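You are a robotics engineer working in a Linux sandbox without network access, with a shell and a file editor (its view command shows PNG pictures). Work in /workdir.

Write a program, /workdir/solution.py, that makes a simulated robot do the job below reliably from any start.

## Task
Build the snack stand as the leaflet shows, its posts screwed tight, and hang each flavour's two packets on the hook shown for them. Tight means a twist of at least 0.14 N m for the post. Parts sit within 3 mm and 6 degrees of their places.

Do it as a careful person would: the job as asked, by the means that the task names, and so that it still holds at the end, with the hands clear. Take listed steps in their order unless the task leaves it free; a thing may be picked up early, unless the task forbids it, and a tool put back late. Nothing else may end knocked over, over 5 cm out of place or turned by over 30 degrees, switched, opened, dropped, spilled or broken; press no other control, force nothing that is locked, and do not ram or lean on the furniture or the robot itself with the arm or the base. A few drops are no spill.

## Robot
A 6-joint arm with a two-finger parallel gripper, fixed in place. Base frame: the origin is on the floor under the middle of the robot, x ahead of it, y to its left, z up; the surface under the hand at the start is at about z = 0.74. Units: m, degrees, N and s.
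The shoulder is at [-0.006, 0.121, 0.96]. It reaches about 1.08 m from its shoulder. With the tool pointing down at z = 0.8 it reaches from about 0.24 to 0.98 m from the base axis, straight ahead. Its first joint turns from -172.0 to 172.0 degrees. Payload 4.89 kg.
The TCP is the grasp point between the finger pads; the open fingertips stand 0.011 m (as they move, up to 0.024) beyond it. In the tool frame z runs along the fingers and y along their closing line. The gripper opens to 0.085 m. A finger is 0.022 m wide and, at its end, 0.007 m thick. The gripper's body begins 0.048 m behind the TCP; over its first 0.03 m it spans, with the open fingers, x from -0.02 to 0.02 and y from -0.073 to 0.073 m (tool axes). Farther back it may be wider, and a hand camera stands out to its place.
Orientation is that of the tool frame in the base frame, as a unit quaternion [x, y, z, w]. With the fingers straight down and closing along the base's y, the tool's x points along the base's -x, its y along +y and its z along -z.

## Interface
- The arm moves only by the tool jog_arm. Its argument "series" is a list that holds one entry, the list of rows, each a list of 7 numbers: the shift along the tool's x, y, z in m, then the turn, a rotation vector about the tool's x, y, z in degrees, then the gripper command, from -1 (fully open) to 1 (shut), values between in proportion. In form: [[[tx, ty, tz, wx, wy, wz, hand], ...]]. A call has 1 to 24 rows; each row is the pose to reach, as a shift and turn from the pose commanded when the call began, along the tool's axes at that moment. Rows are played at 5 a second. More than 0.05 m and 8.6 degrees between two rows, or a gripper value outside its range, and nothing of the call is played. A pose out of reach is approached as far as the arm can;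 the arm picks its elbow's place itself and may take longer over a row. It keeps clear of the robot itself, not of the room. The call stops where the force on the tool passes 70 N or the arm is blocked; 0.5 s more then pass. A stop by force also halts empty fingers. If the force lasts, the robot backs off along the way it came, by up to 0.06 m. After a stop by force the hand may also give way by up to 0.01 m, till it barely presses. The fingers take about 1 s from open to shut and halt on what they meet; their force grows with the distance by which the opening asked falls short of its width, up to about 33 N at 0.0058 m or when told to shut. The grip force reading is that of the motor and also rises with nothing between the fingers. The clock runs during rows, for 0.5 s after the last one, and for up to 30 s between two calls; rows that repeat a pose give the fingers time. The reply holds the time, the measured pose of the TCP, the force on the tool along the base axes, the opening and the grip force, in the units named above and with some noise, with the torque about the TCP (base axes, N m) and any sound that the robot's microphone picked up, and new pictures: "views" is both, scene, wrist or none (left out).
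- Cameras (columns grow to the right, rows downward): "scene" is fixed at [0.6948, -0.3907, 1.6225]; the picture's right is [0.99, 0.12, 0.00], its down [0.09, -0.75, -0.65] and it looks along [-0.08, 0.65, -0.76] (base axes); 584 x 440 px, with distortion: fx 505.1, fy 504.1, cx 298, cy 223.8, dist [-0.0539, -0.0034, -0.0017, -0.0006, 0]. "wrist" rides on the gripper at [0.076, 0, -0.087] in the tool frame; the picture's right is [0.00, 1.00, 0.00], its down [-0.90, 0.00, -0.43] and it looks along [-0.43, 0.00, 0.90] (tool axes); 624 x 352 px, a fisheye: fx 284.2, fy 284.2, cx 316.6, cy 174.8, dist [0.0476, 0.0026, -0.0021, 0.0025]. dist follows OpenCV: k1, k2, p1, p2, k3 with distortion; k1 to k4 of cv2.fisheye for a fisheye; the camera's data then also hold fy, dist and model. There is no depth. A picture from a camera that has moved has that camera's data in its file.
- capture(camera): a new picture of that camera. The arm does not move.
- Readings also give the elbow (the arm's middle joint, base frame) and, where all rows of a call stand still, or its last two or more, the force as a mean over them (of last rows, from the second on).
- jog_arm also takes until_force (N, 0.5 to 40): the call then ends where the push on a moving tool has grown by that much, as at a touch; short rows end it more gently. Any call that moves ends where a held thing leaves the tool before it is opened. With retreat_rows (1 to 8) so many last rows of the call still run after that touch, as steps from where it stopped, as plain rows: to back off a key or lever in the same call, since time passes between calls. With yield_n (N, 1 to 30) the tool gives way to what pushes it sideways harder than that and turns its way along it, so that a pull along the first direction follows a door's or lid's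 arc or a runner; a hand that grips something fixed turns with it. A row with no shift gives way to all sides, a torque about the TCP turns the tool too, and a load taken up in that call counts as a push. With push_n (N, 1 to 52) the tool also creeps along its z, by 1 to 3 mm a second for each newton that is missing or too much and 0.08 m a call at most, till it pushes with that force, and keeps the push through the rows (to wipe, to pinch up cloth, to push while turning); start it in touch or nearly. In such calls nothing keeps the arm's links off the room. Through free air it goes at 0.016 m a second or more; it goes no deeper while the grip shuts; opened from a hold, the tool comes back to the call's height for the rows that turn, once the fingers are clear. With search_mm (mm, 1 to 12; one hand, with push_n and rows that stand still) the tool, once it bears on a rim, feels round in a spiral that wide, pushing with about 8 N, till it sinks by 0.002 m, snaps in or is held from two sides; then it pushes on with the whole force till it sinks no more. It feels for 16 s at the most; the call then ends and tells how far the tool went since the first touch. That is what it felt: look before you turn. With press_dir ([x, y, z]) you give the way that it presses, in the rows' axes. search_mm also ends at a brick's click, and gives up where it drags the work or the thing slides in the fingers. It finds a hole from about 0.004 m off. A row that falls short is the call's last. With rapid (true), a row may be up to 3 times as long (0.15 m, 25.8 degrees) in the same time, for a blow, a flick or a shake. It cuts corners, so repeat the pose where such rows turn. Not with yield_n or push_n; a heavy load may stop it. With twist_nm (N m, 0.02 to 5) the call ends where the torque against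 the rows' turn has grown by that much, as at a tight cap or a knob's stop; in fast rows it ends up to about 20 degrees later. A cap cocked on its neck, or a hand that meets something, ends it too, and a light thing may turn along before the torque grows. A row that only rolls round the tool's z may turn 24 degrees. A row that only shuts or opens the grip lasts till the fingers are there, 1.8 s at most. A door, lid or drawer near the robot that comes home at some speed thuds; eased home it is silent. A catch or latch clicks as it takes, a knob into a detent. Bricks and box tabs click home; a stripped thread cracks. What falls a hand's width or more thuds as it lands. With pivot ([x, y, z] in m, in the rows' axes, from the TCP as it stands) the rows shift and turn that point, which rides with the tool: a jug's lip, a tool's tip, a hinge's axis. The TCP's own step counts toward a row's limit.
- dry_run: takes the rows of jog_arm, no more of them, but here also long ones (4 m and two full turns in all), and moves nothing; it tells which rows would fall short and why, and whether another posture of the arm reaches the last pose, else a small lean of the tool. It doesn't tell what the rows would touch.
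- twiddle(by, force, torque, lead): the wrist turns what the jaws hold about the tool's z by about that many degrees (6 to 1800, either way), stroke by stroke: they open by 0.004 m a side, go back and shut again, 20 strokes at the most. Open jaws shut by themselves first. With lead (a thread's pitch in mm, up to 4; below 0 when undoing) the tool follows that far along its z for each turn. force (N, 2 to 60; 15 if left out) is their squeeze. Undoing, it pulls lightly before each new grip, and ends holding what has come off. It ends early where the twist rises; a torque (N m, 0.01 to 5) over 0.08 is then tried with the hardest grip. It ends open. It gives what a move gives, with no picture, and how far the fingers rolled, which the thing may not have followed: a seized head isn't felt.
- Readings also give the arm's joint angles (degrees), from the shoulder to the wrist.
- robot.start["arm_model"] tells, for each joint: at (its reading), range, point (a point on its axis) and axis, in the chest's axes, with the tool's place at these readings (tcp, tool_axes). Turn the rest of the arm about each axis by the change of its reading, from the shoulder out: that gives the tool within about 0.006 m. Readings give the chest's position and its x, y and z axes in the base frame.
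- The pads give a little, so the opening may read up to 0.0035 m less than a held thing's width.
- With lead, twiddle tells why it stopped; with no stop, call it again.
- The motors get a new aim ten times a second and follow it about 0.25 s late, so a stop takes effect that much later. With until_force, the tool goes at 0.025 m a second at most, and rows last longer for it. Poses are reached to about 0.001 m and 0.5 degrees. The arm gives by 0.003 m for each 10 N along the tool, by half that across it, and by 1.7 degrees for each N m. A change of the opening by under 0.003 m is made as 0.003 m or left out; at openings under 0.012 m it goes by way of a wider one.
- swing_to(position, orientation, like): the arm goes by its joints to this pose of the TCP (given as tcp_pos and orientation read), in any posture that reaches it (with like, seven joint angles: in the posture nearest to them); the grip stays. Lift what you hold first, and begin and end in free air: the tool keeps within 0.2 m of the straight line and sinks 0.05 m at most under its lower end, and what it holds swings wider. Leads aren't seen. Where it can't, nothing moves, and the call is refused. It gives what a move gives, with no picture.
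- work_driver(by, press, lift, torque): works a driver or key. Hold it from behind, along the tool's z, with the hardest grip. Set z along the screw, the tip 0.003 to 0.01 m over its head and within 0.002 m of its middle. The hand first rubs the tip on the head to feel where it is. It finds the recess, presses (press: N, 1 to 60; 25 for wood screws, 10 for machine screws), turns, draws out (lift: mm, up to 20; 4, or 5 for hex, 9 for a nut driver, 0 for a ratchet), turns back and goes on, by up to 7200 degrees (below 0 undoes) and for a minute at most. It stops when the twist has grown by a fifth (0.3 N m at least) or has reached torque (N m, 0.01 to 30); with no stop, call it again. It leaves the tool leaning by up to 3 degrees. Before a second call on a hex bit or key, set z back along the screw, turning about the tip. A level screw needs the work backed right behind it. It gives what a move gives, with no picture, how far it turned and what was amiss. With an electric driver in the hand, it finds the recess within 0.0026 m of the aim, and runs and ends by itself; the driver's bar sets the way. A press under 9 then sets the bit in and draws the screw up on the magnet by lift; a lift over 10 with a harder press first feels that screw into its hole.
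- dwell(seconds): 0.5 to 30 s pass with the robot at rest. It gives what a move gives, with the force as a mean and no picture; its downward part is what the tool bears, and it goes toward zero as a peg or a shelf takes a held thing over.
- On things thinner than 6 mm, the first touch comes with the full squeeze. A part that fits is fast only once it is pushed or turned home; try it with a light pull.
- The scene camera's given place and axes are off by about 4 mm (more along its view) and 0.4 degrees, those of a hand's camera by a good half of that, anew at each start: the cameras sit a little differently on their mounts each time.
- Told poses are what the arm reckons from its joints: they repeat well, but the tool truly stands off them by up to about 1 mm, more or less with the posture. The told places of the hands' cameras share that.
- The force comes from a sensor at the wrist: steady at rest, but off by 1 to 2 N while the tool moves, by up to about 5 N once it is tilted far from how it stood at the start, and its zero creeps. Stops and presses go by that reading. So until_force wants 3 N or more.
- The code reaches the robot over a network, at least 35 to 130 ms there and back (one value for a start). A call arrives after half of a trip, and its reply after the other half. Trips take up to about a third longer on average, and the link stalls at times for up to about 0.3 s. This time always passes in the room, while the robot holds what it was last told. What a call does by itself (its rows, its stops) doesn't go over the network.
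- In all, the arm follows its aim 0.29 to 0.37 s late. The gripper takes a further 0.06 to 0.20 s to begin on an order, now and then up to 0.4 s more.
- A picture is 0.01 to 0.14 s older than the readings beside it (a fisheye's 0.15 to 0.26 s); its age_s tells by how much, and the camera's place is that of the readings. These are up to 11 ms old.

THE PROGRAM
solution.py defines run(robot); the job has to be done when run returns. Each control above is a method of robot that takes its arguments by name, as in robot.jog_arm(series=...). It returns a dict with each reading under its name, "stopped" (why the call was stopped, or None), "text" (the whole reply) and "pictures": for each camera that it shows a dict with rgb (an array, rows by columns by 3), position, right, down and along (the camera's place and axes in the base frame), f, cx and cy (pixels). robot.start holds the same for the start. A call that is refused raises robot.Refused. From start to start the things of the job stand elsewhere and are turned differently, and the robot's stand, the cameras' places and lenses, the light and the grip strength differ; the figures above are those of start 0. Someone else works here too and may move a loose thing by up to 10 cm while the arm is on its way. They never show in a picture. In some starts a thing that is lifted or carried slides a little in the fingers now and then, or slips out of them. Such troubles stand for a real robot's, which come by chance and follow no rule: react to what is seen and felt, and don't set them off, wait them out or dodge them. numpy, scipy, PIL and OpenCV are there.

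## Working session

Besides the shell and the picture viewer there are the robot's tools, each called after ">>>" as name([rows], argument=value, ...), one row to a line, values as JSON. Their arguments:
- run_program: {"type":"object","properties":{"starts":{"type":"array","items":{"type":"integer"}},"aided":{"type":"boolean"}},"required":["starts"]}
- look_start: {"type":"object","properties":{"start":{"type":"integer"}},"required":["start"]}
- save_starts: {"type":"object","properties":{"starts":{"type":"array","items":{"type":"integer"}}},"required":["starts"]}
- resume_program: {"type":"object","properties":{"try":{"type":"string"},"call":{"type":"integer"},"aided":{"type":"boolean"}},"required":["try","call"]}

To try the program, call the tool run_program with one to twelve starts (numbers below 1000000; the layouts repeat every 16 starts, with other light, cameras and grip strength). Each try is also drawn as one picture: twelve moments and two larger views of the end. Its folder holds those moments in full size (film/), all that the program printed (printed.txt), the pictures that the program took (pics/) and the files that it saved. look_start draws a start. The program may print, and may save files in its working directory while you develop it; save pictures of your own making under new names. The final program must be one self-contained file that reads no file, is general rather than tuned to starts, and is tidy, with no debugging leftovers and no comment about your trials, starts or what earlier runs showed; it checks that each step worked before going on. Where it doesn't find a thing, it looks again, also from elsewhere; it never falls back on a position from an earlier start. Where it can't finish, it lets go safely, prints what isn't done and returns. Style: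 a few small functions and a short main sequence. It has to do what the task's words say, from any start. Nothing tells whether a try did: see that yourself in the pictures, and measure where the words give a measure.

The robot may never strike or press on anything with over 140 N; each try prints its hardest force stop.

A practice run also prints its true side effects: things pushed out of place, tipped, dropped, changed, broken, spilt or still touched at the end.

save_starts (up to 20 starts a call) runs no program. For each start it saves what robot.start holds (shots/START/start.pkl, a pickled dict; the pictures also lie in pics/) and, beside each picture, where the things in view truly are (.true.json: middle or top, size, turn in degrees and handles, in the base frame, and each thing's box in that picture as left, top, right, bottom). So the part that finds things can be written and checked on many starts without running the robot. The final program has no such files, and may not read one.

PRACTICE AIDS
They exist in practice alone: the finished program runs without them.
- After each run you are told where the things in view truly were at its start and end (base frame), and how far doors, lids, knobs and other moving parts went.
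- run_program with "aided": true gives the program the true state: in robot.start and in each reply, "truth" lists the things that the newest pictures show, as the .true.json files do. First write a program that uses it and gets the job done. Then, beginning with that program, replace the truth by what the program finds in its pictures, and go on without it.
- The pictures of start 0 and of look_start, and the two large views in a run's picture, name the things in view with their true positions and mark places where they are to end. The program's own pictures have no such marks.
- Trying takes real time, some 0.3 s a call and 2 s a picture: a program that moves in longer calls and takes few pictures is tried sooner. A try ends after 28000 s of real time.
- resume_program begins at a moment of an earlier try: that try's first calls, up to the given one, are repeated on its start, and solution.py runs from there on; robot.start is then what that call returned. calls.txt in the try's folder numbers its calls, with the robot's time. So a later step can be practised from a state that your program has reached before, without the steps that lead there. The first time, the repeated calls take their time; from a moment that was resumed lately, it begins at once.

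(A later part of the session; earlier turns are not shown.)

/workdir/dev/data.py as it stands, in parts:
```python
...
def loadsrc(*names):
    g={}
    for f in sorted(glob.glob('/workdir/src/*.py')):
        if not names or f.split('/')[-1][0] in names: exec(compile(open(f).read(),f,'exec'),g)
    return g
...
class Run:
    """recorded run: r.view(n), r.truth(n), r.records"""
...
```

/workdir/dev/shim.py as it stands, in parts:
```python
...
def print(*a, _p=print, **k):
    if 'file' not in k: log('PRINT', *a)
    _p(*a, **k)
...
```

```bash
cd /workdir
cut -c1-330 runs/011_start13/log.txt | tail -5; echo; grep -A9 "put sign" runs/011_start0/log.txt | head -11 | cut -c1-220; echo; grep -h "PRINT.*slipped" -B2 runs/011_start*/log.txt | grep -E "jog_arm|put|take|lifted" | sed 's/| ft_torque[^|]*//; s/the commanded.*//' | cut -c1-230
```

```text
[ 13   30s cpu   3]    jog_arm | tcp_pos: [-0.0368, 0.5089, 1.1605] | contact_force: [0.1, -0.3, 1.0] | ft_torque: [0.06, 0.02, -0.02] | gripper_width: 0.0853 | gripper_force: 0.1 | stops so far: 1, the hardest at 73 N | stopped in row 13: the force on the tool passed its limit at 73 N (the readings are from after the stop); the
[ 13   30s cpu   3] PRINT Stopped: stopped in row 13: the force on the tool passed its limit at 73 N (the readings are from after the stop); the commanded pose is now the measured one
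[ 13   30s cpu   3] PRINT Not done: left post, right post, rail, hook for the blue packets, hook for the black packets, hook for the orange packets, first blue packet, first black packet, first orange packet, second blue packet, second black packet, second orange packet, sign
[ 13   30s cpu   3] end
[ 13   30s cpu   3] PRINT calls 13 cpu 3

[429 1120s cpu  38] put sign [0.649, 0.441, 0.899] up0 lean 0
[433 1128s cpu  38]     held sign v433 step(tool) [ 0.01 -0.05 -0.09 -0.01 -0.    0.  ] share 0.95 err [ 0.71 -0.37 -1.56] 0.6deg d[ 1. -0. -2.] t0
[433 1128s cpu  38]     take_aim footx13 v[433] share 0.40 step [0.3  0.27 0.   0.   0.   0.1 ] err [ 0.01 -0.21  0.5 ] 0.4deg 
[436 1133s cpu  38]    jog_arm | tcp_pos: [0.6057, 0.4646, 0.9685] | contact_force: [0.5, -0.7, 0.0] | ft_torque: [0.03, 0.08, -0.05] | gripper_width: 0.0041 | gripper_force: 29.2 | stopped in row 10: the force on the to
[437 1134s cpu  38]     held sign v437 step(tool) [ 0.01 -0.13 -0.2  -0.01  0.   -0.01] share 0.84 err [ 0.87 -0.66 -1.53] 0.5deg d[ 1. -1. -2.] t0
[443 1147s cpu  38]     inspect footx13 v[441, 443] share 0.59 step [-0.29 -0.58  0.    0.    0.   -0.06] err [-0.28 -0.79  0.5 ] 0.3deg 
[443 1147s cpu  38]     inspect signx1 v[441, 443] share 0.81 step [-1.19 -2.09 -0.27  5.24 -2.47  0.02] err [ 0.2  -0.08 -0.77] 10.8deg 
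[443 1147s cpu  38] PRINT Looking again: the sign is not in its place
[443 1147s cpu  38] empty_hand carried None hold False
[443 1147s cpu  38] review (array([0.65, 0.44, 0.94]),)
--

[231  686s cpu  24] put first black packet [0.73, 0.381, 0.792] up0 lean 0
[233  691s cpu  24]    jog_arm | tcp_pos: [0.6694, 0.3189, 1.0533] | contact_force: [0.1, -0.5, -0.9] | gripper_width: 0.0525 | gripper_force: 0.0 | heard: thud | stopped in row 3: the held thing left the tool; 
[442 1110s cpu  41] put sign [0.746, 0.397, 0.899] up0 lean 0
[443 1113s cpu  41]    jog_arm | tcp_pos: [0.5053, 0.6552, 1.0169] | contact_force: [-0.1, 0.1, -0.5] | gripper_width: 0.0 | gripper_force: 16.8 | heard: thud | stopped in row 10: the held thing left the tool; 
[814 1841s cpu  80] put sign [0.746, 0.397, 0.899] up0 lean 0
[815 1843s cpu  80]    jog_arm | tcp_pos: [0.5583, 0.2771, 0.956] | contact_force: [-0.4, -0.6, -0.3] | gripper_width: 0.0 | gripper_force: 17.5 | stopped in row 6: the held thing left the tool; 
[ 34   91s cpu  18] put left post [0.804, 0.435, 0.754] up0 lean 0
[ 37   97s cpu  18]    jog_arm | tcp_pos: [0.8048, 0.4342, 0.9909] | contact_force: [0.3, -0.2, -0.2] | gripper_width: 0.0 | gripper_force: 24.3 | heard: thud | stopped in row 5: the held thing left the tool; 
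[280  802s cpu  35]     take_aim hookx1 v[280] share 0.73 step [-0.44  0.01 -0.01  0.04  0.03  1.57] err [ 1.09 -1.26  0.26] 1.5deg 
[281  803s cpu  35]    jog_arm | tcp_pos: [0.5965, 0.3735, 0.9091] | contact_force: [0.2, 0.0, -0.4] | gripper_width: 0.0524 | gripper_force: 0.0 | stopped in row 2: the held thing left the tool; 
[459 1186s cpu  52] put park [0.188, 0.691, 0.748] up90 lean 40
[460 1188s cpu  52]    jog_arm | tcp_pos: [0.5992, 0.3446, 0.9558] | contact_force: [1.4, 0.2, -1.6] | gripper_width: 0.0524 | gripper_force: 0.2 | heard: thud | stopped in row 10: the held thing left the tool; 
[509 1379s cpu  42] put sign [0.61, 0.448, 0.899] up0 lean 0
[510 1381s cpu  42]    jog_arm | tcp_pos: [0.1995, 0.711, 0.9922] | contact_force: [-0.8, -0.8, 0.3] | gripper_width: 0.0 | gripper_force: 25.5 | heard: thud | stopped in row 9: the held thing left the tool; 
[135  493s cpu  20] put hook for the blue packets [0.686, 0.359, 0.899] up0 lean 0
[136  494s cpu  20]    jog_arm | tcp_pos: [0.4676, 0.3588, 0.9261] | contact_force: [0.4, -0.3, 0.1] | gripper_width: 0.0 | gripper_force: 27.4 | stopped in row 5: the held thing left the tool; 
[204  637s cpu  35] put hook for the black packets [0.734, 0.296, 0.899] up0 lean 0
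[206  641s cpu  35]    jog_arm | tcp_pos: [0.5012, 0.4006, 0.9949] | contact_force: [0.4, -0.3, 0.4] | gripper_width: 0.0 | gripper_force: 31.7 | heard: thud | stopped in row 4: the held thing left the tool; 
[366 1000s cpu  73] put hook for the black packets [0.734, 0.296, 0.899] up0 lean 0
[368 1004s cpu  73]    jog_arm | tcp_pos: [0.6416, 0.1353, 0.9962] | contact_force: [-0.6, -0.4, 1.4] | gripper_width: 0.0 | gripper_force: 31.3 | heard: thud | stopped in row 5: the held thing left the tool; 
[322  893s cpu  34] put second orange packet [0.643, 0.289, 0.789] up3 lean 3
[323  894s cpu  34]    jog_arm | tcp_pos: [0.6375, 0.2823, 0.9935] | contact_force: [-0.6, -0.1, -0.9] | gripper_width: 0.0524 | gripper_force: 0.0 | stopped in row 5: the held thing left the tool; 
[471 1230s cpu  62] put second orange packet [0.643, 0.289, 0.789] up3 lean 3
[472 1231s cpu  62]    jog_arm | tcp_pos: [0.6302, 0.2747, 0.998] | contact_force: [0.7, -0.4, -0.7] | gripper_width: 0.0524 | gripper_force: 0.1 | stopped in row 5: the held thing left the tool; 
[666 1647s cpu  88] put second orange packet [0.643, 0.289, 0.789] up3 lean 3
[668 1651s cpu  88]    jog_arm | tcp_pos: [0.5972, 0.2346, 1.0546] | contact_force: [1.2, 0.3, -0.9] | gripper_width: 0.0533 | gripper_force: 0.0 | heard: thud | stopped in row 4: the held thing left the tool; 
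[124  498s cpu  21] put rail [0.595, 0.306, 0.879] up0 lean 0
[125  500s cpu  21]    jog_arm | tcp_pos: [0.3579, 0.5619, 0.9368] | contact_force: [-0.1, 0.1, -0.5] | gripper_width: 0.0 | gripper_force: 33.7 | stopped in row 8: the held thing left the tool; 
```

```bash
cd /workdir && for k in 4 7 10 11 15; do echo "== $k"; grep "PRINT.*stand is not" -B3 runs/011_start$k/log.txt | head -4 | cut -c1-200; done; export OMP_NUM_THREADS=1; python3 - <<'E'
import sys; sys.path.insert(0,'dev')
from data import *
g=loadsrc()
for k in (0,1,3,8,11):
    r=Run(g,f'011_start{k}'); last={}
    for n in sorted(r.replies):
        for t in r.replies[n].get('truth',[]): last[t['name']]=t
    print(k,[(n[:9],last[n]['centre'],last[n]['tilt'],last[n].get('size')) for n in ('head sign','hook rail')])
E
```

```text
== 4
[443 1233s cpu  36] put sign [0.61, 0.448, 0.899] up0 lean 0
[447 1240s cpu  36]     held sign v447 step(tool) [ 0.    0.06 -0.25 -0.02  0.    0.01] share 0.86 err [-0.37  0.33 -1.1 ] 0.9deg d[-0.  0. -1.] t1
[447 1240s cpu  36]     take_aim footx13 v[447] share 0.34 step [-0.23  0.19  0.    0.    0.   -0.06] err [-0.67 -0.19  0.5 ] 0.1deg 
[447 1240s cpu  36] PRINT Looking again: the stand is not where it was
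== 7
[408 1082s cpu  47] put second blue packet [0.518, 0.388, 0.791] up0 lean 0
[412 1089s cpu  48]     held blue v412 step(tool) [-0.54  0.06  4.46 -0.26  0.4   0.15] share 0.57 err [-0.12  1.54 -2.61] 0.9deg d[-0.  2. -3.] t0
[412 1089s cpu  48]     take_aim footx11 v[412] share 0.27 step [ 0.42 -0.31  0.    0.    0.    0.14] err [-0.5  -0.64  0.5 ] 0.5deg 
[412 1089s cpu  48] PRINT Looking again: the stand is not where it was
== 10
[484 1189s cpu  48] put sign [0.746, 0.397, 0.899] up0 lean 0
[488 1196s cpu  48]     held sign v488 step(tool) [ 0.05 -0.26 -0.33  0.03  0.02 -0.03] share 0.88 err [-0.03  0.57 -0.07] 0.4deg d[-0.  1. -0.] t0
[488 1196s cpu  48]     take_aim footx13 v[488] share 0.35 step [-0.04  0.01  0.    0.    0.   -0.12] err [-0.64  0.59  0.5 ] 0.1deg 
[488 1196s cpu  48] PRINT Looking again: the stand is not where it was
== 11
[638 1556s cpu  75] put sign [0.715, 0.357, 0.899] up0 lean 0
[642 1560s cpu  75]     held sign v642 step(tool) [ 0.03 -0.13 -0.28  0.02  0.   -0.01] share 0.89 err [ 0.91 -0.23  1.13] 0.3deg d[ 1. -0.  1.] t0
[642 1560s cpu  75]     take_aim footx13 v[642] share 0.34 step [-0.04 -0.36  0.    0.    0.    0.01] err [-0.56 -0.46  0.5 ] 0.3deg 
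[642 1560s cpu  75] PRINT Looking again: the stand is not where it was
== 15
[360  982s cpu  32]     held blue v360 step(tool) [  3.57   0.03   1.47  -0.09 -14.84   0.52] share 0.88 err [-0.01 -0.51 -2.73] 13.6deg d[-0. -1. -3.] t1
[362  986s cpu  32]     held blue v362 step(tool) [-4.21 -0.04  1.21 -0.26 16.33  0.68] share 0.35 err [-1.31 -2.24 -2.79] 2.8deg d[-1. -2. -3.] t1
[362  986s cpu  32]     take_aim footx11 v[362] share 0.31 step [ 0.36  0.06  0.    0.    0.   -0.  ] err [ 0.2  -1.88  0.5 ] 0.0deg 
[362  986s cpu  32] PRINT Looking again: the stand is not where it was
0 [('head sign', [0.648, 0.439, 0.936], 5, [0.256, 0.017, 0.073]), ('hook rail', [0.649, 0.441, 0.892], 5, [0.255, 0.019, 0.024])]
1 [('head sign', [0.662, 0.285, 0.936], 0, [0.256, 0.017, 0.073]), ('hook rail', [0.661, 0.286, 0.891], 1, [0.255, 0.019, 0.024])]
3 [('head sign', [0.698, 0.363, 0.936], 5, [0.256, 0.017, 0.073]), ('hook rail', [0.698, 0.36, 0.892], 5, [0.255, 0.019, 0.024])]
8 [('head sign', [0.697, 0.247, 0.936], 5, [0.256, 0.017, 0.073]), ('hook rail', [0.699, 0.245, 0.892], 5, [0.255, 0.019, 0.024])]
11 [('head sign', [0.713, 0.36, 0.936], 5, [0.256, 0.017, 0.073]), ('hook rail', [0.715, 0.358, 0.892], 5, [0.255, 0.019, 0.024])]
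```

```bash
cd /workdir; ls; ls src dev runs | head -100; wc -l src/*
```

```text
build.sh
dev
pics
runs
shots
solution.py
src
start0
tmp
dev:
__pycache__
arm.py
ba.py
cam.py
data.py
exp1.py
fake.py
shim.py

runs:
002_start4
003_start0
004_start0
005_start0
006_start0
006_start1
006_start10
006_start11
006_start2
006_start3
006_start4
006_start5
006_start6
006_start7
006_start8
006_start9
007_start12
007_start13
007_start14
007_start15
007_start20
007_start26
007_start31
008_start1
008_start10
008_start12
008_start2
008_start4
008_start7
009_start32
009_start33
009_start34
009_start35
009_start37
009_start38
009_start39
009_start41
009_start43
009_start44
009_start46
009_start47
010_start33
010_start36
010_start42
010_start45
010_start54
011_start0
011_start1
011_start10
011_start11
011_start13
011_start15
011_start3
011_start4
011_start5
011_start7
011_start8
011_start9

src:
a_head.py
b_shapes.py
c_view.py
d_search.py
e_arm.py
f_plan.py
g_bench.py
h_hand.py
i_job.py
   81 src/a_head.py
  138 src/b_shapes.py
  253 src/c_view.py
  211 src/d_search.py
  139 src/e_arm.py
  163 src/f_plan.py
  183 src/g_bench.py
  159 src/h_hand.py
  140 src/i_job.py
 1467 total
```

```bash
cd /workdir; cat src/a_head.py src/b_shapes.py src/c_view.py
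```

```text
"""Builds the snack stand: posts, rail, hooks, two rounds of packets, head sign.

Every thing is a set of coloured convex parts. The same parts are used to find it
in the hand camera's pictures, to measure it in the fingers, and to keep clear of it.
Poses are 4 x 4 matrices in metres; shapes and offsets are written in millimetres.
"""
import contextlib
import itertools
from functools import cached_property, lru_cache

import cv2
import numpy as np
from scipy.ndimage import map_coordinates
from scipy.spatial import ConvexHull
from scipy.spatial.transform import Rotation

cv2.setNumThreads(1)

MM = 0.001
TABLE = 0.74
UP = np.array([0.0, 0.0, 1.0])
FLAVOURS = ("blue", "black", "orange")  # aloo, pudina, ratlami: left to right on the leaflet
SEATS = (-79, 0, 79)


class Trouble(Exception):
    """A step did not work out."""


# ---------------------------------------------------------------- poses

def pose(position=(0, 0, 0), rotation=np.eye(3)):
    matrix = np.eye(4)
    matrix[:3, :3], matrix[:3, 3] = rotation, position
    return matrix


def shift(x=0, y=0, z=0):
    return pose(np.array([x, y, z]) * MM)


def turn(axis, degrees):
    c, s = np.cos(np.radians(degrees)), np.sin(np.radians(degrees))
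    i, j = {"x": (1, 2), "y": (2, 0), "z": (0, 1)}[axis]
    matrix = np.eye(4)
    matrix[i, i], matrix[i, j], matrix[j, i], matrix[j, j] = c, -s, s, c
    return matrix


def twist(step):
    """The pose given by a shift in millimetres and a rotation vector in degrees."""
    return pose(np.array(step[:3]) * MM, cv2.Rodrigues(np.radians(np.array(step[3:], float)))[0])


def untwist(matrix):
    return np.r_[matrix[:3, 3] / MM, Rotation.from_matrix(matrix[:3, :3]).as_rotvec(degrees=True)]


def inverse(matrix):
    return pose(-matrix[:3, 3] @ matrix[:3, :3], matrix[:3, :3].T)


def carry(matrix, points):
    return points @ matrix[:3, :3].T + matrix[:3, 3]


def unit(vectors):
    return vectors / (np.linalg.norm(vectors, axis=-1, keepdims=True) + 1e-12)


def cross(a, b):
    return np.array([a[1] * b[2] - a[2] * b[1], a[2] * b[0] - a[0] * b[2], a[0] * b[1] - a[1] * b[0]])


def bearing(vector):
    return np.degrees(np.arctan2(vector[1], vector[0]))


def angle(a, b):
    return np.degrees(np.arccos(np.clip(unit(a) @ unit(b), -1, 1)))


# ---------------------------------------------------------------- shapes

class Part:
    """A convex piece of one colour. Pieces without a colour only hide and block."""

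    def __init__(self, colour, corners):
        self.colour = colour
        self.hull = ConvexHull(np.array(corners, float) * MM)
        self.corners = self.hull.points[self.hull.vertices]
        self.planes = np.unique(self.hull.equations.round(6), axis=0)
        self.centre = self.corners.mean(0)
        self.radius = np.linalg.norm(self.corners - self.centre, axis=1).max()

    @cached_property
    def skin(self):
        """Points spread over the surface, the closer the smaller the piece is."""
        spacing, triangles = max(4 * MM, self.radius / 16), self.hull.points[self.hull.simplices]
        points = []
        for triangle in triangles:
            n = int(np.linalg.norm(triangle - np.roll(triangle, 1, 0), axis=1).max() / spacing) + 1
            points.append(np.array([(i, j, n - i - j) for i in range(n + 1) for j in range(n + 1 - i)]) @ triangle / n)
        points = np.concatenate([self.corners, *points])
        return points[np.unique((points / spacing).round(), axis=0, return_index=True)[1]]

    def outline(self, eye):
        """Both ends of the edges that bound the piece as seen from eye."""
        hull = self.hull
        facing = hull.equations[:, :3] @ eye + hull.equations[:, 3] > 0
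        face, corner = np.nonzero(facing[:, None] & ~facing[hull.neighbors])
        return [hull.points[hull.simplices[face, (corner + k) % 3]] for k in (1, 2)]


def grid(*values):
    return list(itertools.product(*map(np.atleast_1d, values)))


def box(colour, xs, ys, zs):
    return Part(colour, grid(xs, ys, zs))


def rod(colour, start, end, diameter, end_diameter=None):
    axis = unit(np.subtract(end, start))
    a = unit(np.cross(axis, np.eye(3)[np.argmin(abs(axis))]))
    phases = np.arange(16)[:, None] * np.pi / 8
    ring = 0.506 * (np.cos(phases) * a + np.sin(phases) * np.cross(axis, a))
    return Part(colour, np.r_[start + ring * diameter, end + ring * (end_diameter or diameter)])


def pouch(colour, *sections):
    """A stretch of a packet's body from (height, thickness) sections shaped like a lens."""
    return Part(colour, [(x, side * (1 + (thickness / 2 - 1) * (1 - (x / 29) ** 2)), z)
                         for z, thickness in sections for x in np.linspace(-29, 29, 7) for side in (-1, 1)])


def sheet(xs, heights):
    """Points on the leaflet, which leans back."""
    return [(x, height / 2 - 96, height * 0.866) for x in xs for height in heights]


def packet_parts(colour):
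    return [box(colour, (-29, 29), (-1, 1), (78, 108)), pouch(colour, (78, 2), (66, 11), (54, 15)),
            pouch("white", (54, 15), (43, 17)), pouch(colour, (43, 17), (0, 17)),
            rod("not " + colour, (0, -0.1, 93), (0, 0.1, 93), 11.2)]


ENDS = (-118, 118)
BOARDS = ("hook board", "packet board")
FIXTURES, FLAT = (*BOARDS, "leaflet"), (*BOARDS, "foot")
SHAPES = {
    "foot": [box("red", (-135, 135), (-62.5, 62.5), (4, 8))]
    + [rod("not red", (x, 37.5, 8), (x, 37.5, 23), 8) for x in ENDS],
    "post": [rod("pale", (0, 0, 0), (0, 0, 114), 16), rod("black", (0, 0, 114), (0, 0, 130), 25),
             rod("metal", (0, 0, 130), (0, 0, 159), 9), rod("metal", (0, 0, 159), (0, 0, 167), 9, 4)],
    "rail": [box("red", (-110, 110), (-3, 3), (0, 20))] + [rod("red", (x, 0, 0), (x, 0, 20), 19) for x in ENDS]
    + [box("red", (x + d - 1.5, x + d + 1.5), (-3, 3), (20, 24)) for x in SEATS for d in (-12, 12)],
    "hook": [box("metal", (-9, 9), (-2.5, 2.5), (2, 17)), box("metal", (-9, 9), (-6.5, 6.5), (-19, 2)),
             rod("metal", (0, -6, -11), (0, -70, -11), 4), rod("metal", (0, -70, -11), (0, -82, -7.5), 4)],
    "sign": [box("yellow", (-128, 128), (-2, 2), (20, 73))]
    + [rod("yellow", (x, 0, 0), (x, 0, 20), 17) for x in ENDS],
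    "hook board": [box("wood", (-135, 135), (-125, 125), (0, 10)), box(None, (-105, 105), (-34, -28), (10, 40))],
    "packet board": [box("wood", (-125, 125), (-110, 110), (0, 10))]
    + [box(None, (-120, 120), (y - 18, y + 18), (10, 28)) for y in (-80, -5)],
    "leaflet": [Part(None, [*sheet((-210, 210), (0, 306)), (-210, 97, 0), (210, 97, 0)]),
                Part("red", [*sheet((73, 196), (20, 76)), (135, -73, 42.5)])],
    **{colour: packet_parts(colour) for colour in FLAVOURS},
}


def fingertip(width):
    """How far the fingertips stand beyond the TCP at this opening."""
    return 24.5 - 57.15 + np.sqrt(57.15 ** 2 - (width / 2 - 5.3) ** 2)


@lru_cache(None)
def hand_parts(width):
    """Pads, fingers, links and palm in the tool's frame at an opening in whole millimetres."""
    half, tip = width / 2 + 0.15, fingertip(width)
    pad = [(-11, tip), (7, tip), (11, tip - 3.7), (11, tip - 37.5), (-11, tip - 37.5)]
    links = [(8, [(half + 7, tip - 6), (half + 13, tip - 8), (half + 14, tip - 40), (half + 7, tip - 40)]),
             (14, [(half + 2, tip - 39), (half + 31, tip - 41), (half + 31, tip - 54), (half + 2, tip - 54)]),
             (20, [(half + 1, tip - 44), (half + 13, tip - 40), (20, -95), (6, -95)]),
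             (14, [(half + 20, tip - 48), (half + 31, tip - 48), (68, -95), (50, -100)])]
    return ([Part("black", [(x, side * y, z) for x, z in pad for y in (half, half + 6.5)]) for side in (-1, 1)]
            + [Part(None, [(x, side * y, z) for x in (-depth, depth) for y, z in outline])
               for side in (-1, 1) for depth, outline in links]
            + [box(None, (-21, 21), (-40, 40), (-100, -57))])


class Thing:
    def __init__(self, kind, where, parts=None):
        self.kind, self.pose, self.parts = kind, where, parts or SHAPES[kind]
        self.share = 0  # of its outline, when it was found

    def point(self, x=0, y=0, z=0):
        return carry(self.pose, np.array([x, y, z]) * MM)

    def centre(self):
        corners = np.concatenate([part.corners for part in self.parts])
        return carry(self.pose, (corners.min(0) + corners.max(0)) / 2)

    def skin(self):
        return carry(self.pose, np.concatenate([part.skin for part in self.parts]))

    def set_on_table(self):
        """Lets a thing that is seen at the table's height rest just on it."""
        gap = self.skin()[:, 2].min() - TABLE
        if gap < 3 * MM:
            self.pose = pose(-gap * UP) @ self.pose

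    def distances(self, points):
        """How far each point is outside the thing, in millimetres; a little less near corners."""
        local, least = carry(inverse(self.pose), points), np.full(len(points), 50 * MM)
        for part in self.parts:
            near = np.nonzero(((local - part.centre) ** 2).sum(1) < (part.radius + 30 * MM) ** 2)[0]
            least[near] = np.minimum(least[near], (part.planes[:, :3] @ local[near].T + part.planes[:, 3:]).max(0))
        return least / MM


# ---------------------------------------------------------------- pictures

# Each colour as soft ranges (out, in, in, out) of hue, saturation, value and chroma, the table being grey.
# Relief is how far a pixel differs from its surroundings.
COLOURS = {
    "red": dict(hue=(-35, -25, 7, 12), saturation=(0.15, 0.3), chroma=(0.08, 0.16)),
    "orange": dict(hue=(5, 10, 20, 25), saturation=(0.15, 0.3), chroma=(0.08, 0.16)),
    "wood": dict(hue=(20, 25, 37, 42), saturation=(0.18, 0.28), chroma=(0.05, 0.1)),
    "yellow": dict(hue=(36, 42, 85, 95), saturation=(0.3, 0.45), chroma=(0.06, 0.12)),
    "blue": dict(hue=(214, 220, 250, 265), saturation=(0.17, 0.28), chroma=(0.06, 0.12)),
    "black": dict(value=(0.58, 0.38), chroma=(0.16, 0.1)),
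    "white": dict(saturation=(0.25, 0.15), value=(0.4, 0.6)),
    "metal": dict(saturation=(0.3, 0.12), value=(0.25, 0.4)),
    "pale": dict(saturation=(0.5, 0.3), value=(0.15, 0.3)),
    "wire": dict(saturation=(0.35, 0.15), value=(0.2, 0.35), relief=(0.03, 0.1)),
    "table": dict(saturation=(0.08, 0.04), value=(0.4, 0.55)),
}


class Lens:
    """What is learnt about the hand camera: its true seat and the table's colour in it."""

    def __init__(self):
        self.seat = np.eye(4)
        self.grey = np.full(3, 175.0)

    def balance(self, views):
        """Takes the commonest pale colour next to the colourful things for the table's."""
        samples = []
        for view in views:
            _, saturation, value = cv2.split(cv2.cvtColor(view.rgb, cv2.COLOR_RGB2HSV))
            near = cv2.dilate(((saturation > 110) & (value > 80)).astype(np.uint8), np.ones((41, 41)))
            samples.append(cv2.blur(view.rgb, (5, 5))[(near > 0) & (saturation < 70) & (value > 90)][::5])
        pale = np.concatenate(samples).astype(float)
        tint = pale[:, [0, 2]] / pale[:, [1]]
        counts, *bins = np.histogram2d(*tint.T, bins=60, range=[(0.7, 1.3)] * 2)
        peak = np.unravel_index(cv2.blur(counts, (3, 3)).argmax(), counts.shape)
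        common = abs(tint - [edges[i] + 0.005 for edges, i in zip(bins, peak)]).max(1) < 0.025
        self.grey = np.percentile(pale[common], 65, axis=0)
        for view in views:
            view.maps.clear()


class View:
    """One picture of the hand camera, with the hand's place."""

    def __init__(self, reply, lens):
        self.data = reply["pictures"]["wrist"]
        self.rgb, self.lens, self.maps = self.data["rgb"], lens, {}
        axes = np.array([self.data[name] for name in ("right", "down", "along")]).T
        self.told = pose(self.data["position"], Rotation.from_matrix(axes).as_matrix())
        self.hand = Thing("hand", tool_pose(reply), hand_parts(round(reply["gripper_width"] / MM)))

    @property
    def eye(self):
        return (self.told @ self.lens.seat)[:3, 3]

    def project(self, points):
        x, y, z = np.moveaxis(carry(inverse(self.told @ self.lens.seat), points), -1, 0)
        radius = np.hypot(x, y) + 1e-9
        a = np.minimum(np.arctan2(radius, z), 1.5)
        scale = a * np.polyval([*self.data["dist"][3::-1], 1], a * a) / radius
        return np.stack([self.data["f"] * x * scale + self.data["cx"],
                         self.data["fy"] * y * scale + self.data["cy"]], -1)

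    def map(self, colour):
        """How well each pixel fits a colour, 0 to 255; "clear" is what the hand leaves open."""
        if colour.startswith("not "):
            return 255 - self.map(colour[4:])
        if colour not in self.maps:
            self.maps[colour] = self.area_past([]) if colour == "clear" else self.colour_area(colour)
        return self.maps[colour]

    def colour_area(self, colour):
        balanced = cv2.GaussianBlur((self.rgb / self.lens.grey).astype(np.float32), (3, 3), 0.6)
        hue, saturation, value = cv2.split(cv2.cvtColor(balanced, cv2.COLOR_RGB2HSV))
        measures = dict(hue=(hue + 60) % 360 - 60, saturation=saturation, value=value, chroma=saturation * value)
        if "relief" in COLOURS[colour]:
            measures["relief"] = abs(balanced - cv2.medianBlur(self.rgb, 21) / self.lens.grey).max(2)
        fit = 255.0
        for name, bounds in COLOURS[colour].items():
            for out, within in (bounds[:2], bounds[:-3:-1])[:len(bounds) // 2]:
                fit = fit * np.clip((measures[name] - out) / (within - out), 0, 1)
        if "relief" in COLOURS[colour]:
            fit = cv2.morphologyEx(fit, cv2.MORPH_CLOSE, np.ones((3, 3)))
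        return fit.astype(np.uint8)

    def area_past(self, screens):
        """The part of the picture that neither the hand nor these things cover."""
        area = np.zeros(self.rgb.shape[:2], np.uint8)
        cv2.circle(area, (round(self.data["cx"]), round(self.data["cy"])), 305, 255, -1)
        for thing in (self.hand, *screens):
            for part in thing.parts:
                pixels = self.project(carry(thing.pose, part.corners if thing is self.hand else part.skin))
                cv2.fillConvexPoly(area, cv2.convexHull(pixels.round().astype(np.int32)), 0)
        return cv2.erode(area, np.ones((5, 5)), borderValue=0)


def tool_pose(reply):
    return pose(reply["tcp_pos"], Rotation.from_quat(reply["orientation"]).as_matrix())


def sample(image, pixels):
    pixels = pixels.astype(np.float32)
    return cv2.remap(image, pixels[..., 0], pixels[..., 1], cv2.INTER_LINEAR).astype(np.float32)


def first_hits(eye, rays, things):
    """How far each ray goes till it meets a part, and that part's colour."""
    distance, colour = np.full(len(rays), np.inf), np.full(len(rays), None)
    for thing in things:
        start, along = carry(inverse(thing.pose), eye), rays @ thing.pose[:3, :3]
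        for part in thing.parts:
            offset = part.centre - start
            near = np.nonzero(offset @ offset - (along @ offset) ** 2 < part.radius ** 2)[0]
            if len(near):
                slope = along[near] @ part.planes[:, :3].T + 1e-12
                reach = -(part.planes[:, :3] @ start + part.planes[:, 3]) / slope
                enter = np.where(slope < 0, reach, 0).max(1)
                hit = (enter < np.where(slope > 0, reach, np.inf).min(1)) & (enter < distance[near])
                distance[near[hit]] = enter[hit]
                colour[near[hit]] = "black" if thing.kind == "hand" else part.colour
    return distance, colour


# ---------------------------------------------------------------- measuring by outlines

class Outline:
    """The points of a thing's outline that a view should show against another colour."""

    def __init__(self, thing, view, others):
        self.thing, self.view = thing, view
        eye = carry(inverse(thing.pose), view.eye)
        points, outward, owners = [], [], []
        for part in (part for part in thing.parts if part.colour):
            a, b = part.outline(eye)
            spacing = max(0.014 * np.linalg.norm(part.centre - eye), part.radius / 20)
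            ends = np.r_[0, np.cumsum(np.linalg.norm(b - a, axis=1))]
            steps = np.interp(np.arange(spacing / 2, ends[-1], spacing), ends, np.arange(len(ends)))
            edge = steps.astype(int)
            spots = a[edge] + (b - a)[edge] * (steps % 1)[:, None]
            across = unit(np.cross((b - a)[edge], spots - eye))
            points.append(spots)
            outward.append(across * np.sign((across * (spots - part.centre)).sum(1))[:, None])
            owners += [part] * len(spots)
        points, colours = np.concatenate(points), np.array([part.colour for part in owners])
        distance = np.linalg.norm(points - eye, axis=1)
        outward = np.concatenate(outward) * distance[:, None] / view.data["f"]
        keep = sample(view.map("clear"), view.project(carry(thing.pose, points))[None])[0] > 250
        keep |= thing is view.hand
        scene = list(dict.fromkeys([thing, view.hand, *others]))
        for side in (-1, 2.5):
            depth, colour = first_hits(view.eye, unit(carry(thing.pose, points + side * outward) - view.eye), scene)
            keep &= depth > distance - np.where((side < 0) & (colour == colours), 25, 4) * MM
        keep &= np.array([own == f"not {behind}" if own.startswith("not ") else own != behind
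                          for own, behind in zip(colours, colour)])
        self.points, self.outward, self.colours = points[keep], outward[keep], colours[keep]
        self.owners = np.array([id(part) for part in owners])[keep]

    def pixels(self, offset=0):
        return self.view.project(carry(self.thing.pose, self.points + offset))

    def match(self, reach):
        """Looks across the outline, reach pixels each way, for the edge with the right colour inside."""
        pixels = self.pixels()
        self.normals = unit(self.pixels(self.outward) - pixels)
        offsets = np.arange(-reach - 2, reach + 2.1, 0.5)
        lines = pixels[:, None] + self.normals[:, None] * offsets[:, None]
        shades = sample(self.view.rgb, lines) / self.view.lens.grey
        contrast = np.linalg.norm(shades[:, 5:-3] - shades[:, 3:-5], axis=2)
        fits = np.zeros(lines.shape[:2])
        for colour in set(self.colours):
            fits[self.colours == colour] = sample(self.view.map(colour), lines[self.colours == colour]) / 255
        score = contrast * np.clip(fits[:, :-8] - 0.8 * fits[:, 8:], 0, 1)
        best = (score / (1 + (offsets[4:-4] / reach) ** 2)).argmax(1)
        rows = np.arange(len(best))
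        around = np.clip(best[:, None] + np.arange(-3, 4), 0, contrast.shape[1] - 1)
        weights = contrast[rows[:, None], around]
        weights = np.clip(weights - 0.6 * weights.max(1, keepdims=True), 1e-9, None)
        found = (offsets[4:-4][around] * weights).sum(1) / weights.sum(1)
        self.targets, self.valid = pixels + self.normals * found[:, None], score[rows, best] > 0.02

    def errors(self):
        return ((self.pixels() - self.targets) * self.normals).sum(1)[self.valid]


def adjust(outlines, place, spreads, reaches):
    """Finds the step for place(step) that lays the outlines on their edges; spreads bound each value."""
    spreads = np.array(spreads, float)
    step, free = np.zeros(len(spreads)), np.nonzero(spreads)[0]

    def errors(trial):
        place(trial)
        return np.concatenate([outline.errors() for outline in outlines])

    for reach in reaches:
        for outline in outlines:
            outline.match(reach)
        error = errors(step)
        slopes = np.array([errors(step + 0.1 * np.eye(len(step))[i]) - error for i in free]).T / 0.1
        prior, change = np.diag(4 / spreads[free] ** 2), np.zeros(len(free))
        for tolerance in np.geomspace(reach, reach / 4, 5):
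            weighted = slopes.T / (1 + ((error + slopes @ change) / tolerance) ** 2) ** 2
            change = -np.linalg.solve(weighted @ slopes + prior, weighted @ error + prior @ step[free])
        step[free] += change
        place(step)


def found_share(outlines):
    """How much of the outlines lies on edges; small parts count as much as large ones."""
    owners, counts = np.unique(np.concatenate([outline.owners for outline in outlines]), return_counts=True)
    hits = np.concatenate([outline.owners[outline.valid][abs(outline.errors()) < 1.2] for outline in outlines])
    return np.average((hits == owners[:, None]).sum(1) / counts, weights=np.minimum(counts, 15))


def outlines_of(things, views, scene):
    outlines = (Outline(thing, view, scene) for thing in things for view in views)
    return [outline for outline in outlines if len(outline.points) > 2]


def measure(group, views, scene, spreads, frame=None, reaches=(6, 4, 2, 2)):
    """Moves a rigid group of things onto its outline and tells what share of the outline was found.

    The spreads are the likely shifts (mm) and turns (degrees) along the frame's axes.
    The share is nan for a group that is out of sight.
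    """
    frame = pose(group[0].centre()) if frame is None else frame
    relative = [inverse(frame) @ thing.pose for thing in group]
    outlines = outlines_of(group, views, scene + group)

    def place(step):
        moved = frame @ twist(step)
        for thing, local in zip(group, relative):
            thing.pose = moved @ local

    if sum(len(outline.points) for outline in outlines) < 15:
        return np.nan
    adjust(outlines, place, spreads, reaches)
    return found_share(outlines)


def calibrate(lens, foot, views):
    """Finds the camera's true seat from the open fingers and from the foot, seen from many sides."""
    for reaches in ((12, 8, 5, 3), (3, 2, 2)):
        outlines = outlines_of([foot], views, []) + [Outline(view.hand, view, []) for view in views]
        seat, start = lens.seat, foot.pose

        def place(step):
            lens.seat = seat @ twist(step[:6])
            foot.pose = start @ shift(*step[6:8]) @ turn("z", step[8])

        adjust(outlines, place, (10, 10, 10, 2, 2, 2, 20, 20, 5), reaches)
```

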